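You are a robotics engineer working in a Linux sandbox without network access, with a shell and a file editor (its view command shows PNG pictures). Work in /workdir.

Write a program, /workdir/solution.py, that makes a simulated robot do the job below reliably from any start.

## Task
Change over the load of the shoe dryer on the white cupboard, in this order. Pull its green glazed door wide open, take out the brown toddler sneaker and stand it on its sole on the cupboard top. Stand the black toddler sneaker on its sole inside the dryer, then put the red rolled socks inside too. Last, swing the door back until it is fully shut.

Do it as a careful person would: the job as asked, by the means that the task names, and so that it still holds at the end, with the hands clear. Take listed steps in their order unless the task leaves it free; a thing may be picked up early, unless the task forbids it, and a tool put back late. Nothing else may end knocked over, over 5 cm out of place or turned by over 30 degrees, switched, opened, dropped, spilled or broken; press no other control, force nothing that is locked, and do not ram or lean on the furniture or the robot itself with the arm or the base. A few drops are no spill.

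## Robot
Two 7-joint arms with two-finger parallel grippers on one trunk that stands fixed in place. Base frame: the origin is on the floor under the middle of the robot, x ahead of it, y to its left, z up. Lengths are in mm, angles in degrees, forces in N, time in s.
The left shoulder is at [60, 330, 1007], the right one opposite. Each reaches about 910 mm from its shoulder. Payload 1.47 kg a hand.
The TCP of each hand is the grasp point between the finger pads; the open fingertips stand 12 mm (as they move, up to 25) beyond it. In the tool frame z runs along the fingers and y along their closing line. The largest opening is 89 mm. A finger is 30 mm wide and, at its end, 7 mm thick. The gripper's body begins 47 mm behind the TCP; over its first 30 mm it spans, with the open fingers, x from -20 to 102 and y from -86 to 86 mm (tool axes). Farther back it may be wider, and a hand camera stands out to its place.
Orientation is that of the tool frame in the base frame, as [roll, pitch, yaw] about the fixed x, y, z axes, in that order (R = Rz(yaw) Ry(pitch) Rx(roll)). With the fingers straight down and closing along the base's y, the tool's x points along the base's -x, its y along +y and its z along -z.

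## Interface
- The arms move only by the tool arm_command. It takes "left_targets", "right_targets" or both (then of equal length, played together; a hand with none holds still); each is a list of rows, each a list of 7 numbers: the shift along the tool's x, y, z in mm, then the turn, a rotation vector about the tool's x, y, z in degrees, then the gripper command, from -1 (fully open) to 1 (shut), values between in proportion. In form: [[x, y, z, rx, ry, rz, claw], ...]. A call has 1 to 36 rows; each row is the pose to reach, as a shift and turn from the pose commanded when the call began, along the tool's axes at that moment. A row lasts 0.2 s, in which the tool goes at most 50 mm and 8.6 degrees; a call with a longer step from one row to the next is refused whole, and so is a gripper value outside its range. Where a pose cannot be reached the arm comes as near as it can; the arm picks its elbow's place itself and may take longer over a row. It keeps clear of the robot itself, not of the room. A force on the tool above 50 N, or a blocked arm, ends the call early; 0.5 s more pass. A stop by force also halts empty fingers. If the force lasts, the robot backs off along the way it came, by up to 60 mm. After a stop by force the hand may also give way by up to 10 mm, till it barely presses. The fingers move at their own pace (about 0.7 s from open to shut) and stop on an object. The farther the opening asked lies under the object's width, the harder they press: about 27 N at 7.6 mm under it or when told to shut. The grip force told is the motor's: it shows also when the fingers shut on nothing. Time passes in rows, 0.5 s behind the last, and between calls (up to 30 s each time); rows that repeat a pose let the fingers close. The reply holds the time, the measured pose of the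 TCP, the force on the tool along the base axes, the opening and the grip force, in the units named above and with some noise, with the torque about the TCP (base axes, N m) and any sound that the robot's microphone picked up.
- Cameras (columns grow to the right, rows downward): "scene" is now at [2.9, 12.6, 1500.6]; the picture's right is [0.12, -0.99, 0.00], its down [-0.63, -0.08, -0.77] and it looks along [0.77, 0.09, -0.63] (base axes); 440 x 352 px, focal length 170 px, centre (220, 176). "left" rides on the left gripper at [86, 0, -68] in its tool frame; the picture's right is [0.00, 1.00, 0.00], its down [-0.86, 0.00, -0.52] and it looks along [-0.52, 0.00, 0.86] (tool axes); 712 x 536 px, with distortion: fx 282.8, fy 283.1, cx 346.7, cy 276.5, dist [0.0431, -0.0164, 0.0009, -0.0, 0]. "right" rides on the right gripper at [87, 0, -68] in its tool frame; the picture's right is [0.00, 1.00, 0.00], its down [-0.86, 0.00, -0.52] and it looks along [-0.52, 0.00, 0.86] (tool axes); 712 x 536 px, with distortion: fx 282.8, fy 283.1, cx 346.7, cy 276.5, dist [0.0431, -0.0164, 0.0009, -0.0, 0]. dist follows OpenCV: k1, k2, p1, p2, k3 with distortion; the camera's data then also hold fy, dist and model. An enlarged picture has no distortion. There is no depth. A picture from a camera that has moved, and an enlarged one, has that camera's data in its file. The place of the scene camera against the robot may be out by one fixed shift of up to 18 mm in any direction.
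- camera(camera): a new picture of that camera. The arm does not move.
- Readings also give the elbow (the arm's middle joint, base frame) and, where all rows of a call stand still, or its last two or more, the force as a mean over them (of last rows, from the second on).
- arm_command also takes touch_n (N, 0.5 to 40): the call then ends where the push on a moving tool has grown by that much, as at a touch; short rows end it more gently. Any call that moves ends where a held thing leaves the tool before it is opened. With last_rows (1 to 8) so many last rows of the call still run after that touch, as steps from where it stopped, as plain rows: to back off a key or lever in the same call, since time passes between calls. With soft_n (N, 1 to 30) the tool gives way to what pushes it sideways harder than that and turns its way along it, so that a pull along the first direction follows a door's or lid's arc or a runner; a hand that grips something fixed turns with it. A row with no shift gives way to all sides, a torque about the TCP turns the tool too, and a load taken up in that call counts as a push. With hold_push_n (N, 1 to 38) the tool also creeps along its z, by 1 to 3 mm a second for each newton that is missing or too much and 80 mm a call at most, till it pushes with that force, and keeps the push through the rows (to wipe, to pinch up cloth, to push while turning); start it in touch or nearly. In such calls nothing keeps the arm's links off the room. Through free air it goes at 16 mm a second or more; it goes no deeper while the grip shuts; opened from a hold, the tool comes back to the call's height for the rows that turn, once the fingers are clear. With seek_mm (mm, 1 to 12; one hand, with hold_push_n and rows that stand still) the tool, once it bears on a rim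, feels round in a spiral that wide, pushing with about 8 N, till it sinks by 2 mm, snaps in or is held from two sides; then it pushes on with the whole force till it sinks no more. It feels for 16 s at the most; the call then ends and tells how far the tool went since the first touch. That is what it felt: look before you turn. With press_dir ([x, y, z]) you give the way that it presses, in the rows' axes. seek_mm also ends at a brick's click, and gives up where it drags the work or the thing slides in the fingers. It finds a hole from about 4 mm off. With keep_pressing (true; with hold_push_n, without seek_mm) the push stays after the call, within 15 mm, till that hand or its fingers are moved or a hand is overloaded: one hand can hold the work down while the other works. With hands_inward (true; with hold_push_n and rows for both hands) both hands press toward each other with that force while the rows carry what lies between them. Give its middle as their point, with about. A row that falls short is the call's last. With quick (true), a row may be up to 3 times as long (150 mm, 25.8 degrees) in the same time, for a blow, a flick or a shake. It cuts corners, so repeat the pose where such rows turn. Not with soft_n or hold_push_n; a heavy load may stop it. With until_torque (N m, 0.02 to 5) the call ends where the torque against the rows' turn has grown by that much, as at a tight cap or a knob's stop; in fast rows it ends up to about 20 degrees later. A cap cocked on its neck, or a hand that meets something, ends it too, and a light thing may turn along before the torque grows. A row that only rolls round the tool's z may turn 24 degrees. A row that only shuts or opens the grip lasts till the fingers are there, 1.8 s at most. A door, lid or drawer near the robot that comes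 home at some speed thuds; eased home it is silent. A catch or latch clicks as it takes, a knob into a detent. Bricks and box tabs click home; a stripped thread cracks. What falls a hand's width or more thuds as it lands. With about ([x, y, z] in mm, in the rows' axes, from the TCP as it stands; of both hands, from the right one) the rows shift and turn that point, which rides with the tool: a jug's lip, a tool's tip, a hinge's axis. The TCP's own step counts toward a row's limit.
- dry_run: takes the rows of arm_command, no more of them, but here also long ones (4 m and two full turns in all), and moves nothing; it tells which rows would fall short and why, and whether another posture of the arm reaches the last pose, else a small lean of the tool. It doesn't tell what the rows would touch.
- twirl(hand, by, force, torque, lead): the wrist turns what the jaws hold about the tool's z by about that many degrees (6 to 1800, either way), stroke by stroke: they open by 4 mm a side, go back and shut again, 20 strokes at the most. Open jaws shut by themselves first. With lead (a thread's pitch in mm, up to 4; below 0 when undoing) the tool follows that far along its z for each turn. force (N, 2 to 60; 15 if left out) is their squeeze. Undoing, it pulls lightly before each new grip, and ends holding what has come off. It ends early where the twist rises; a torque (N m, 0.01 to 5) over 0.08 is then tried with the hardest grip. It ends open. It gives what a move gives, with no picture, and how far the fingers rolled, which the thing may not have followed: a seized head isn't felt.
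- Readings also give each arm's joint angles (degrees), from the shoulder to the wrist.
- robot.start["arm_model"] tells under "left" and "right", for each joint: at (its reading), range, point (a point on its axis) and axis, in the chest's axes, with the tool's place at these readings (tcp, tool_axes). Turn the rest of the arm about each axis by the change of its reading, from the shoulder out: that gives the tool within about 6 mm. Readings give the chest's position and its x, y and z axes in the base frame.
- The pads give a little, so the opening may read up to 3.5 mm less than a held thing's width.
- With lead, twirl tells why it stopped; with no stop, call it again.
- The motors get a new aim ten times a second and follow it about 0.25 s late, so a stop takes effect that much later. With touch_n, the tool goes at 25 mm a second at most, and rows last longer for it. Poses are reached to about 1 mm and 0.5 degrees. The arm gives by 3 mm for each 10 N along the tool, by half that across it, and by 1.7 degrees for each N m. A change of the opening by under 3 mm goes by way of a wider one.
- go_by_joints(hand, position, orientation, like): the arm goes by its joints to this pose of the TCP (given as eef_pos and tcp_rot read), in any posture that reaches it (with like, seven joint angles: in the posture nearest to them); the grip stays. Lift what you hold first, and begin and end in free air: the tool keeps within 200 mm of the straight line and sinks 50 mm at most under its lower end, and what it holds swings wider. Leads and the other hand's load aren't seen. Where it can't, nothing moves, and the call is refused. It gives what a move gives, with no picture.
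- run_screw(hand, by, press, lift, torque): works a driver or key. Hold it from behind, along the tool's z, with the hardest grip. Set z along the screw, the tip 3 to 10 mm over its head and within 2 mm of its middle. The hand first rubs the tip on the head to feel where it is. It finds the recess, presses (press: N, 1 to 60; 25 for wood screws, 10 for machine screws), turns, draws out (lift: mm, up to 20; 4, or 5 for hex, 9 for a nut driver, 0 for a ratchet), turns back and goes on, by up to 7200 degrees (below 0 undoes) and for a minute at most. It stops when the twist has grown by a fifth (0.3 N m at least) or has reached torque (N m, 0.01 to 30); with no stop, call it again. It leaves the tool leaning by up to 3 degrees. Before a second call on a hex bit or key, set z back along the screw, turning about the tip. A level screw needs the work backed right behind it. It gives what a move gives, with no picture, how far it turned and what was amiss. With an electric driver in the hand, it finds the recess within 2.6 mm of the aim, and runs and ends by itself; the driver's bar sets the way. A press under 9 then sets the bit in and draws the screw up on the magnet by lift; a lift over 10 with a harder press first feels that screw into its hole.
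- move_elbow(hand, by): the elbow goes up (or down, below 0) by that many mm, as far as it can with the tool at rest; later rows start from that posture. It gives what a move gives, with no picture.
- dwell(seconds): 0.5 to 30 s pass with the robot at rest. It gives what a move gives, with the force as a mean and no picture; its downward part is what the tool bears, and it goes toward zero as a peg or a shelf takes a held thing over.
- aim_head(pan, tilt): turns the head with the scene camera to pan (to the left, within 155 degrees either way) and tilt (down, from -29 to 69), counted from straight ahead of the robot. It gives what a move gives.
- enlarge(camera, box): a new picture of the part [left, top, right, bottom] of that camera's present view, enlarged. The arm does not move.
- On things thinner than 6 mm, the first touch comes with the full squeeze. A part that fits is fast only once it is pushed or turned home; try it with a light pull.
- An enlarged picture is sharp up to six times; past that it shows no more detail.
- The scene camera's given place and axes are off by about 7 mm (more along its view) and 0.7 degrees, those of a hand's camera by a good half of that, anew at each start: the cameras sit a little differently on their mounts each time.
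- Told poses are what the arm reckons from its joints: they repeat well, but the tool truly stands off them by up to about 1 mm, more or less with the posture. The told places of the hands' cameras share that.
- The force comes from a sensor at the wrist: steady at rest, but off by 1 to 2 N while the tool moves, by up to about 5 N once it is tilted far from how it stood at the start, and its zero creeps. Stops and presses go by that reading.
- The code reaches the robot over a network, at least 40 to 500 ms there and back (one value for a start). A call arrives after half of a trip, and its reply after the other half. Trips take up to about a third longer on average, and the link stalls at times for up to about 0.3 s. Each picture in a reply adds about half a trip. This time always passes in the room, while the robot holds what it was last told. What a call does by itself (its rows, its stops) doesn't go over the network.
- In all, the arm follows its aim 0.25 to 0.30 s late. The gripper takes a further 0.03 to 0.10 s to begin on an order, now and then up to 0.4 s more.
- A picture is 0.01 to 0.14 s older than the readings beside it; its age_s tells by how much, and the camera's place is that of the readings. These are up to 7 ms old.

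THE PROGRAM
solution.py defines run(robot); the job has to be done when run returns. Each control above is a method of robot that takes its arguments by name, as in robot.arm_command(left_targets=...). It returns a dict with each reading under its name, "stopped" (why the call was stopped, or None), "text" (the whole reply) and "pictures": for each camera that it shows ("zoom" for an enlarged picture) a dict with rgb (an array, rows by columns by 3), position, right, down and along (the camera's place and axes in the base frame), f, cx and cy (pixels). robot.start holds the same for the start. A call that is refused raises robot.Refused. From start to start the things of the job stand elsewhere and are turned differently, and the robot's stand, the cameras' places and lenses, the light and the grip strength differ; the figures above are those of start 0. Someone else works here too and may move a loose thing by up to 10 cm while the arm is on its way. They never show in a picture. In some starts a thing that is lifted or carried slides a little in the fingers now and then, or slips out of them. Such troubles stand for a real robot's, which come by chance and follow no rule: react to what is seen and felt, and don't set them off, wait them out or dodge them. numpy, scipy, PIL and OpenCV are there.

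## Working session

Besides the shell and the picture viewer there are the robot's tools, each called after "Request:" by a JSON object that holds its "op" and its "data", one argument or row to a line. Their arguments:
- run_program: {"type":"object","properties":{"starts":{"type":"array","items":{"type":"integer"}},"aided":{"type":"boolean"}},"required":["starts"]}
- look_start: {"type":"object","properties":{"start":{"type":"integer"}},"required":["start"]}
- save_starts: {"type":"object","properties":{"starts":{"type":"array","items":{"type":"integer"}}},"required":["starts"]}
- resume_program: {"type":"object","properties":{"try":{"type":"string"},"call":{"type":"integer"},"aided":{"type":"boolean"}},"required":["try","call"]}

Start 0 reads:
clock: 0.0
left_eef_pos: [366.5, 136.8, 1162.4]
left_tcp_rot: [-180.0, 0.0, 180.0]
left_force: [0.0, 0.0, 0.0]
left_wrist_torque: [0.0, 0.0, 0.0]
left_grip_width: 88.8
left_finger_force: 0.2
left_joint angles: [53.9, -20.4, -16.2, 104.0, -5.6, 95.6, -142.0]
left_elbow: [39.2, 382.9, 1299.0]
right_eef_pos: [356.6, -161.7, 1141.2]
right_tcp_rot: [-179.9, 0.0, -179.9]
right_force: [0.0, 0.0, 0.0]
right_wrist_torque: [0.0, 0.0, 0.0]
right_grip_width: 88.8
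right_finger_force: 0.0
right_joint angles: [61.7, -27.4, -22.6, 111.7, -10.3, 93.8, -139.4]
right_elbow: [35.0, -420.0, 1290.0]
chest position: [-0.1, -0.0, 1006.9]
chest axes: [[1.0, 0.0004, 0.0], [-0.0004, 1.0, 0.0], [0.0, 0.0, 1.0]]
head pan, tilt: [6.8, 39.4]
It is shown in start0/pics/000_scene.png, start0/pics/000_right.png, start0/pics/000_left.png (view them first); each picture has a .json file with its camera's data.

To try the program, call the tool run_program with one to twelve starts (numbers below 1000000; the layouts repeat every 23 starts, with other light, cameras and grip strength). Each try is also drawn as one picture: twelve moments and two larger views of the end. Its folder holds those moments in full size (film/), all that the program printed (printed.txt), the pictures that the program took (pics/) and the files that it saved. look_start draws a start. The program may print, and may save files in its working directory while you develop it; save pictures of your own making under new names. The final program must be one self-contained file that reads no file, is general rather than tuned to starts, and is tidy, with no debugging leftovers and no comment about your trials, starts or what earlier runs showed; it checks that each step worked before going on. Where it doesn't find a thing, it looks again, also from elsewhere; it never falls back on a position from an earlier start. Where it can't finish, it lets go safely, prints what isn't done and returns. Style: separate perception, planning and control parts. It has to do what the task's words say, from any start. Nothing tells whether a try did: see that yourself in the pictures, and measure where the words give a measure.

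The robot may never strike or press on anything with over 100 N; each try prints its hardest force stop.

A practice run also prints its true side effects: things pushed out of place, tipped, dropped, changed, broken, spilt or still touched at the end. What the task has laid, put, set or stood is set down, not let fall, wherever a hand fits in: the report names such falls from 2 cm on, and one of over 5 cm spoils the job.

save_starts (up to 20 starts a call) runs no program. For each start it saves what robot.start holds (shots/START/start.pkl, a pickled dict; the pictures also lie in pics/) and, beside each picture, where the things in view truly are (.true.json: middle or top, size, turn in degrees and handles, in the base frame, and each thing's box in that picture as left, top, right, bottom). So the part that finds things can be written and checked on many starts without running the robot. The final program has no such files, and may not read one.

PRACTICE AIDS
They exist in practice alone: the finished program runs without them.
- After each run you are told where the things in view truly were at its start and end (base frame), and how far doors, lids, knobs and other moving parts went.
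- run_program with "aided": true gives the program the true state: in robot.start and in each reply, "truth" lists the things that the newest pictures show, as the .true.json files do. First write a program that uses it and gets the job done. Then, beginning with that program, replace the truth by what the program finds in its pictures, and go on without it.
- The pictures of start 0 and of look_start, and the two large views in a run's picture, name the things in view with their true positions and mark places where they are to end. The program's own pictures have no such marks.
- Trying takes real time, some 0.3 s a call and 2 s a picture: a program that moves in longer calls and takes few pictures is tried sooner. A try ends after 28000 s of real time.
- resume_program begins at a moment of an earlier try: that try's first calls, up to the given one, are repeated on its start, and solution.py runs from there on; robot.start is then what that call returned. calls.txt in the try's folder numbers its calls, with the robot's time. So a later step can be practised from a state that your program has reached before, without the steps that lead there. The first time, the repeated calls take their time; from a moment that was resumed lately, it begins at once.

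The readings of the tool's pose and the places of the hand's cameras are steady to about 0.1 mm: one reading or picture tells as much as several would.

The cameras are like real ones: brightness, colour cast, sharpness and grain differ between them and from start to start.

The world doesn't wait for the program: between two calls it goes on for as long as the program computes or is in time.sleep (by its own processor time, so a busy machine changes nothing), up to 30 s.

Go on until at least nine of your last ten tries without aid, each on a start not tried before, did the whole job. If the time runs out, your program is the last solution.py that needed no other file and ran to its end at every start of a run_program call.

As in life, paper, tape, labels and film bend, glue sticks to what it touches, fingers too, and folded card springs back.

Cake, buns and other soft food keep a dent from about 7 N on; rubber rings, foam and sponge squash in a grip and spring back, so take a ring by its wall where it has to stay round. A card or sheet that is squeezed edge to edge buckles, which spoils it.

```bash
cd /workdir; ls -laR . | head -50; nproc; free -g; python3 -c "import cv2, numpy, scipy; print(cv2.__version__, numpy.__version__, scipy.__version__)"; pip list 2>/dev/null
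```

```text
.:
total 16
drwxr-xr-x  4 agent agent 4096 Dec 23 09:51 .
drwxr-xr-x 22 root  root  4096 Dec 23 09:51 ..
drwxr-xr-x  2 agent agent 4096 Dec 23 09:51 pics
drwxr-xr-x  3 agent agent 4096 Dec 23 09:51 start0

./pics:
total 8
drwxr-xr-x 2 agent agent 4096 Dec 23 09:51 .
drwxr-xr-x 4 agent agent 4096 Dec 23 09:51 ..

./start0:
total 12
drwxr-xr-x 3 agent agent 4096 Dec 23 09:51 .
drwxr-xr-x 4 agent agent 4096 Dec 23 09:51 ..
drwxr-xr-x 2 agent agent 4096 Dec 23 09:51 pics

./start0/pics:
total 1168
drwxr-xr-x 2 agent agent   4096 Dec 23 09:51 .
drwxr-xr-x 3 agent agent   4096 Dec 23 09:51 ..
-rw-r--r-- 1 agent agent    268 Jan  1  1970 000_left.json
-rw-r--r-- 1 agent agent 469708 Jan  1  1970 000_left.png
-rw-r--r-- 1 agent agent    271 Jan  1  1970 000_right.json
-rw-r--r-- 1 agent agent 474018 Jan  1  1970 000_right.png
-rw-r--r-- 1 agent agent    193 Jan  1  1970 000_scene.json
-rw-r--r-- 1 agent agent 227051 Jan  1  1970 000_scene.png
2
               total        used        free      shared  buff/cache   available
Mem:               3           0           3           0           0           3
Swap:              0           0           0
4.12.0 2.3.5 1.16.1
```

View /workdir/start0/pics/000_scene.png

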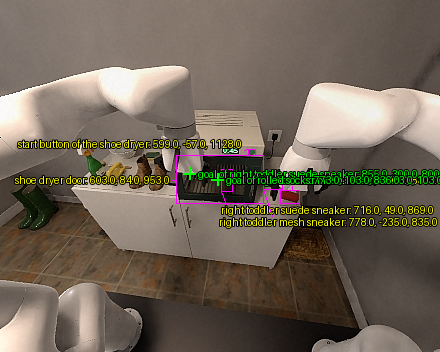

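View /workdir/start0/pics/000_right.png

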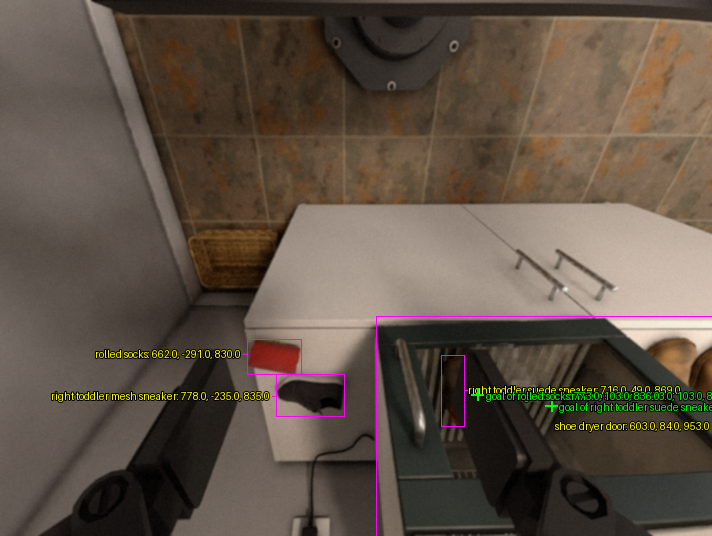

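View /workdir/start0/pics/000_left.png

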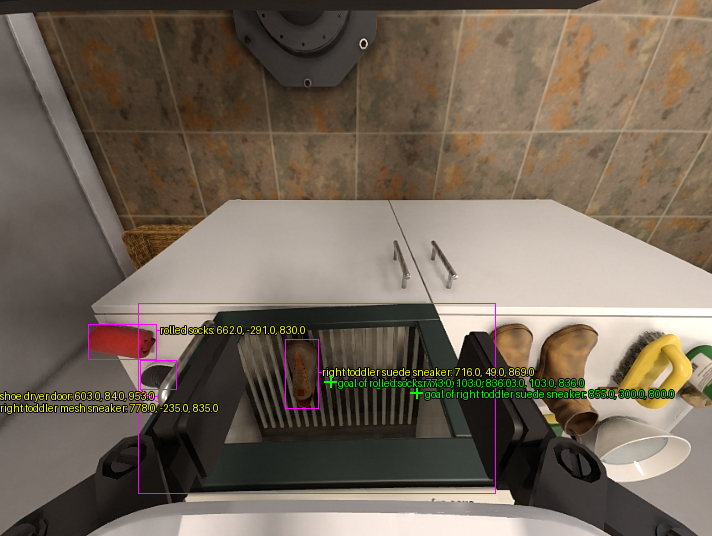

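Request:
{"op": "save_starts", "data": {
  "starts": [0,1,2,3,4,5,6,7,8,9,10,11]
}}

```text
shots/0: start.pkl, pics/000_scene.true.json, pics/000_right.true.json, pics/000_left.true.json
shots/1: start.pkl, pics/000_scene.true.json, pics/000_right.true.json, pics/000_left.true.json
shots/2: start.pkl, pics/000_scene.true.json, pics/000_right.true.json, pics/000_left.true.json
shots/3: start.pkl, pics/000_scene.true.json, pics/000_right.true.json, pics/000_left.true.json
shots/4: start.pkl, pics/000_scene.true.json, pics/000_right.true.json, pics/000_left.true.json
shots/5: start.pkl, pics/000_scene.true.json, pics/000_right.true.json, pics/000_left.true.json
shots/6: start.pkl, pics/000_scene.true.json, pics/000_right.true.json, pics/000_left.true.json
shots/7: start.pkl, pics/000_scene.true.json, pics/000_right.true.json, pics/000_left.true.json
shots/8: start.pkl, pics/000_scene.true.json, pics/000_right.true.json, pics/000_left.true.json
shots/9: start.pkl, pics/000_scene.true.json, pics/000_right.true.json, pics/000_left.true.json
shots/10: start.pkl, pics/000_scene.true.json, pics/000_right.true.json, pics/000_left.true.json
shots/11: start.pkl, pics/000_scene.true.json, pics/000_right.true.json, pics/000_left.true.json
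```

Request:
{"op": "look_start", "data": {
  "start": 1
}}

```text
clock: 0.0
left_eef_pos: [417.6, 200.3, 1108.4]
left_tcp_rot: [-180.0, 0.0, -179.9]
left_force: [0.0, 0.0, 0.0]
left_wrist_torque: [0.0, 0.0, 0.0]
left_grip_width: 88.8
left_finger_force: 0.0
left_joint angles: [87.2, -32.9, -48.2, 111.0, -23.8, 92.1, -136.8]
left_elbow: [92.9, 461.2, 1272.1]
right_eef_pos: [349.9, -176.6, 1174.8]
right_tcp_rot: [180.0, 0.1, 179.8]
right_force: [0.0, 0.0, 0.0]
right_wrist_torque: [0.0, 0.0, 0.0]
right_grip_width: 88.8
right_finger_force: 0.1
right_joint angles: [69.9, -29.8, -27.3, 106.1, -13.5, 100.5, -136.6]
right_elbow: [47.2, -437.1, 1284.0]
chest position: [0.0, -0.1, 1007.1]
chest axes: [[1.0, 0.0004, 0.0], [-0.0004, 1.0, 0.0], [0.0, 0.0, 1.0]]
head pan, tilt: [8.2, 46.6]
pictures: runs/002_start1/pics/000_scene.png, runs/002_start1/pics/000_right.png, runs/002_start1/pics/000_left.png
```

```bash
cd /workdir; cat start0/pics/*.json; ls -R shots | head -40
```

```text
{"position": [279.9, 137.9, 1230.6], "right": [-0.002, 1.0, 0.0004], "down": [0.8564, 0.0015, 0.5164], "along": [0.5164, 0.0013, -0.8564], "f": 282.8, "cx": 346.7, "cy": 276.5, "fy": 283.1, "dist": [0.0431, -0.0164, 0.0009, -0.0, 0], "model": "radial", "age_s": 0.031}{"position": [269.6, -160.6, 1209.0], "right": [-0.0032, 1.0, -0.0014], "down": [0.8561, 0.0034, 0.5167], "along": [0.5167, 0.0005, -0.8561], "f": 282.8, "cx": 346.7, "cy": 276.5, "fy": 283.1, "dist": [0.0431, -0.0164, 0.0009, -0.0, 0], "model": "radial", "age_s": 0.047}{"position": [2.9, 12.6, 1500.6], "right": [0.1189, -0.9929, 0.0], "down": [-0.6304, -0.0755, -0.7726], "along": [0.7671, 0.0919, -0.6349], "f": 170.0, "cx": 220.0, "cy": 176.0, "age_s": 0.041}shots:
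0
1
10
11
2
3
4
5
6
7
8
9

shots/0:
pics
start.pkl

shots/0/pics:
000_left.json
000_left.png
000_left.true.json
000_right.json
000_right.png
000_right.true.json
000_scene.json
000_scene.png
000_scene.true.json

shots/1:
pics
start.pkl

shots/1/pics:
000_left.json
000_left.png
000_left.true.json
000_right.json
000_right.png
000_right.true.json
```

Request:
{"op": "save_starts", "data": {
  "starts": [12,13,14,15,16,17,18,19,20,21,22]
}}

```text
shots/12: start.pkl, pics/000_scene.true.json, pics/000_right.true.json, pics/000_left.true.json
shots/13: start.pkl, pics/000_scene.true.json, pics/000_right.true.json, pics/000_left.true.json
shots/14: start.pkl, pics/000_scene.true.json, pics/000_right.true.json, pics/000_left.true.json
shots/15: start.pkl, pics/000_scene.true.json, pics/000_right.true.json, pics/000_left.true.json
shots/16: start.pkl, pics/000_scene.true.json, pics/000_right.true.json, pics/000_left.true.json
shots/17: start.pkl, pics/000_scene.true.json, pics/000_right.true.json, pics/000_left.true.json
shots/18: start.pkl, pics/000_scene.true.json, pics/000_right.true.json, pics/000_left.true.json
shots/19: start.pkl, pics/000_scene.true.json, pics/000_right.true.json, pics/000_left.true.json
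shots/20: start.pkl, pics/000_scene.true.json, pics/000_right.true.json, pics/000_left.true.json
shots/21: start.pkl, pics/000_scene.true.json, pics/000_right.true.json, pics/000_left.true.json
shots/22: start.pkl, pics/000_scene.true.json, pics/000_right.true.json, pics/000_left.true.json
```

```bash
cd /workdir; for f in shots/0/pics/*.true.json; do echo $f; cat $f; echo; done; python3 -c "
import pickle
d=pickle.load(open('shots/0/start.pkl','rb'))
for k,v in d.items():
    if k=='pictures':
        for c,p in v.items(): print(c,{a:(b if a!='rgb' else b.shape) for a,b in p.items()})
    else: print(k,':',v)
"
```

```text
shots/0/pics/000_left.true.json
{"time_s": 0.0, "things": [{"name": "shoe dryer door", "centre": [603.0, 84.0, 953.0], "handles": [[565.0, -79.0, 955.0]], "moves": "turns", "axis": [0.0, 0.0, -1.0], "pivot": [585.0, 293.0, 800.0], "now": 0.0, "shut_open": [0.0, 110.0], "box": [138, 303, 495, 493]}, {"name": "right toddler suede sneaker", "centre": [716.0, 49.0, 869.0], "size": [135.0, 59.0, 66.0], "yaw": -177.0, "tilt": 0, "foot_top_z": [836.0, 902.0], "box": [285, 339, 318, 408]}, {"name": "shoe-care cupboard top", "top": [855.0, 300.0, 800.0], "size": [1290.0, 450.0], "yaw": -90.0}, {"name": "right toddler mesh sneaker", "centre": [778.0, -235.0, 835.0], "size": [143.0, 63.0, 70.0], "yaw": -87.0, "tilt": 0, "foot_top_z": [800.0, 870.0], "box": [140, 360, 176, 389]}, {"name": "shoe dryer", "top": [773.0, 103.0, 836.0], "size": [368.0, 320.0], "yaw": 93.0}, {"name": "rolled socks", "centre": [662.0, -291.0, 830.0], "size": [85.0, 70.0, 59.0], "yaw": 74.0, "tilt": 0, "foot_top_z": [800.0, 859.0], "box": [88, 324, 156, 359]}, {"name": "start button of the shoe dryer", "centre": [599.0, -57.0, 1128.0], "handles": [[595.0, -57.0, 1128.0]], "moves": "slides",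 "axis": [1.0, 0.05, 0.0], "now": -0.0, "shut_open": [0.0, 4.0]}]}
shots/0/pics/000_right.true.json
{"time_s": 0.0, "things": [{"name": "shoe dryer door", "centre": [603.0, 84.0, 953.0], "handles": [[565.0, -79.0, 955.0]], "moves": "turns", "axis": [0.0, 0.0, -1.0], "pivot": [585.0, 293.0, 800.0], "now": 0.0, "shut_open": [0.0, 110.0], "box": [376, 316, 724, 536]}, {"name": "right toddler suede sneaker", "centre": [716.0, 49.0, 869.0], "size": [135.0, 59.0, 66.0], "yaw": -177.0, "tilt": 0, "foot_top_z": [836.0, 902.0], "box": [441, 355, 464, 426]}, {"name": "shoe-care cupboard top", "top": [855.0, 300.0, 800.0], "size": [1290.0, 450.0], "yaw": -90.0}, {"name": "right toddler mesh sneaker", "centre": [778.0, -235.0, 835.0], "size": [143.0, 63.0, 70.0], "yaw": -87.0, "tilt": 0, "foot_top_z": [800.0, 870.0], "box": [276, 374, 344, 416]}, {"name": "shoe dryer", "top": [773.0, 103.0, 836.0], "size": [368.0, 320.0], "yaw": 93.0}, {"name": "rolled socks", "centre": [662.0, -291.0, 830.0], "size": [85.0, 70.0, 59.0], "yaw": 74.0, "tilt": 0, "foot_top_z": [800.0, 859.0], "box": [247, 339, 301, 374]}, {"name": "start button of the shoe dryer", "centre": [599.0, -57.0, 1128.0], "handles": [[595.0, -57.0, 1128.0]], "moves": "slides", "axis": [1.0, 0.05, 0.0], "now": -0.0, "shut_open": [0.0, 4.0]}]}
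shots/0/pics/000_scene.true.json
{"time_s": 0.0, "things": [{"name": "shoe dryer door", "centre": [603.0, 84.0, 953.0], "handles": [[565.0, -79.0, 955.0]], "moves": "turns", "axis": [0.0, 0.0, -1.0], "pivot": [585.0, 293.0, 800.0], "now": 0.0, "shut_open": [0.0, 110.0], "box": [176, 155, 263, 203]}, {"name": "right toddler suede sneaker", "centre": [716.0, 49.0, 869.0], "size": [135.0, 59.0, 66.0], "yaw": -177.0, "tilt": 0, "foot_top_z": [836.0, 902.0], "box": [221, 169, 232, 191]}, {"name": "shoe-care cupboard top", "top": [855.0, 300.0, 800.0], "size": [1290.0, 450.0], "yaw": -90.0}, {"name": "right toddler mesh sneaker", "centre": [778.0, -235.0, 835.0], "size": [143.0, 63.0, 70.0], "yaw": -87.0, "tilt": 0, "foot_top_z": [800.0, 870.0], "box": [263, 177, 282, 189]}, {"name": "shoe dryer", "top": [773.0, 103.0, 836.0], "size": [368.0, 320.0], "yaw": 93.0}, {"name": "rolled socks", "centre": [662.0, -291.0, 830.0], "size": [85.0, 70.0, 59.0], "yaw": 74.0, "tilt": 0, "foot_top_z": [800.0, 859.0], "box": [280, 190, 299, 203]}, {"name": "start button of the shoe dryer", "centre": [599.0, -57.0, 1128.0], "handles": [[595.0, -57.0, 1128.0]], "moves": "slides", "axis": [1.0, 0.05, 0.0], "now": -0.0, "shut_open": [0.0, 4.0], "box": [248, 149, 255, 155]}]}
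stopped : None
text : clock: 0.0
left_eef_pos: [366.5, 136.8, 1162.4]
left_tcp_rot: [-180.0, 0.0, 180.0]
left_force: [0.0, 0.0, 0.0]
left_wrist_torque: [0.0, 0.0, 0.0]
left_grip_width: 88.8
left_finger_force: 0.2
left_joint angles: [53.9, -20.4, -16.2, 104.0, -5.6, 95.6, -142.0]
left_elbow: [39.2, 382.9, 1299.0]
right_eef_pos: [356.6, -161.7, 1141.2]
right_tcp_rot: [-179.9, 0.0, -179.9]
right_force: [0.0, 0.0, 0.0]
right_wrist_torque: [0.0, 0.0, 0.0]
right_grip_width: 88.8
right_finger_force: 0.0
right_joint angles: [61.7, -27.4, -22.6, 111.7, -10.3, 93.8, -139.4]
right_elbow: [35.0, -420.0, 1290.0]
chest position: [-0.1, -0.0, 1006.9]
chest axes: [[1.0, 0.0004, 0.0], [-0.0004, 1.0, 0.0], [0.0, 0.0, 1.0]]
head pan, tilt: [6.8, 39.4]
clock : 0.0
left_eef_pos : [366.5, 136.8, 1162.4]
left_tcp_rot : [-180.0, 0.0, 180.0]
left_force : [0.0, 0.0, 0.0]
left_wrist_torque : [0.0, 0.0, 0.0]
left_grip_width : 88.8
left_finger_force : 0.2
left_joint angles : [53.9, -20.4, -16.2, 104.0, -5.6, 95.6, -142.0]
left_elbow : [39.2, 382.9, 1299.0]
right_eef_pos : [356.6, -161.7, 1141.2]
right_tcp_rot : [-179.9, 0.0, -179.9]
right_force : [0.0, 0.0, 0.0]
right_wrist_torque : [0.0, 0.0, 0.0]
right_grip_width : 88.8
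right_finger_force : 0.0
right_joint angles : [61.7, -27.4, -22.6, 111.7, -10.3, 93.8, -139.4]
right_elbow : [35.0, -420.0, 1290.0]
chest position : [-0.1, -0.0, 1006.9]
chest axes : [[1.0, 0.0004, 0.0], [-0.0004, 1.0, 0.0], [0.0, 0.0, 1.0]]
head pan, tilt : [6.8, 39.4]
scene {'position': array([   2.9,   12.6, 1500.6]), 'right': array([ 0.1189, -0.9929,  0.    ]), 'down': array([-0.6304, -0.0755, -0.7726]), 'along': array([ 0.7671,  0.0919, -0.6349]), 'f': 170.0, 'cx': 220.0, 'cy': 176.0, 'age_s': 0.041, 'rgb': (352, 440, 3)}
right {'position': array([ 269.6, -160.6, 1209. ]), 'right': array([-0.0032,  1.    , -0.0014]), 'down': array([0.8561, 0.0034, 0.5167]), 'along': array([ 5.167e-01,  5.000e-04, -8.561e-01]), 'f': 282.8, 'cx': 346.7, 'cy': 276.5, 'fy': 283.1, 'dist': array([ 0.0431, -0.0164,  0.0009, -0.    ,  0.    ]), 'model': 'radial', 'age_s': 0.047, 'rgb': (536, 712, 3)}
left {'position': array([ 279.9,  137.9, 1230.6]), 'right': array([-2.e-03,  1.e+00,  4.e-04]), 'down': array([0.8564, 0.0015, 0.5164]), 'along': array([ 0.5164,  0.0013, -0.8564]), 'f': 282.8, 'cx': 346.7, 'cy': 276.5, 'fy': 283.1, 'dist': array([ 0.0431, -0.0164,  0.0009, -0.    ,  0.    ]), 'model': 'radial', 'age_s': 0.031, 'rgb': (536, 712, 3)}
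arm_model : {'left': {'at': [53.86, -20.38, -16.24, 104.04, -5.63, 95.61, -141.99], 'range': [[-175.0, 175.0], [-116.0, 118.0], [-175.0, 175.0], [-3.0, 181.0], [-175.0, 175.0], [-95.0, 178.0], [-175.0, 175.0]], 'point': [[60.0, 330.0, 0.0], [60.0, 330.0, 0.0], [-0.2, 412.4, 274.7], [39.5, 382.9, 292.2], [306.8, 183.4, 402.2], [306.8, 183.4, 402.2], [366.6, 136.7, 305.1]], 'axis': [[0.0, 0.0, -1.0], [0.8075, 0.5898, 0.0], [0.2054, -0.2812, -0.9374], [0.6207, 0.778, -0.0974], [-0.7839, 0.6133, -0.0968], [0.6162, 0.7876, 0.0003], [0.0005, -0.0008, 1.0]], 'slides': [False, False, False, False, False, False, False], 'tcp': [366.6, 136.8, 155.3], 'tool_axes': [[-1.0, 0.0005, 0.0005], [0.0005, 1.0, 0.0008], [-0.0005, 0.0008, -1.0]]}, 'right': {'at': [61.7, -27.35, -22.65, 111.74, -10.26, 93.76, -139.35], 'range': [[-175.0, 175.0], [-116.0, 118.0], [-175.0, 175.0], [-3.0, 181.0], [-175.0, 175.0], [-95.0, 178.0], [-175.0, 175.0]], 'point': [[60.0, -330.0, 0.0], [60.0, -330.0, 0.0], [-3.8, -448.5, 260.2], [34.4, -420.2, 282.5], [298.7, -211.0, 380.8], [298.7, -211.0, 380.8], [356.3, -161.6, 283.8]], 'axis': [[0.0, 0.0, 1.0], [-0.8805, 0.4741, 0.0], [-0.2178, -0.4046, 0.8882], [-0.6504, 0.7387, 0.1769], [0.7566, 0.6507, 0.0648], [-0.652, 0.7582, -0.0008], [0.0, -0.0011, -1.0]], 'slides': [False, False, False, False, False, False, False], 'tcp': [356.3, -161.7, 134.0], 'tool_axes': [[-1.0, -0.0008, 0.0], [-0.0008, 1.0, -0.0011], [0.0, -0.0011, -1.0]]}}
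```

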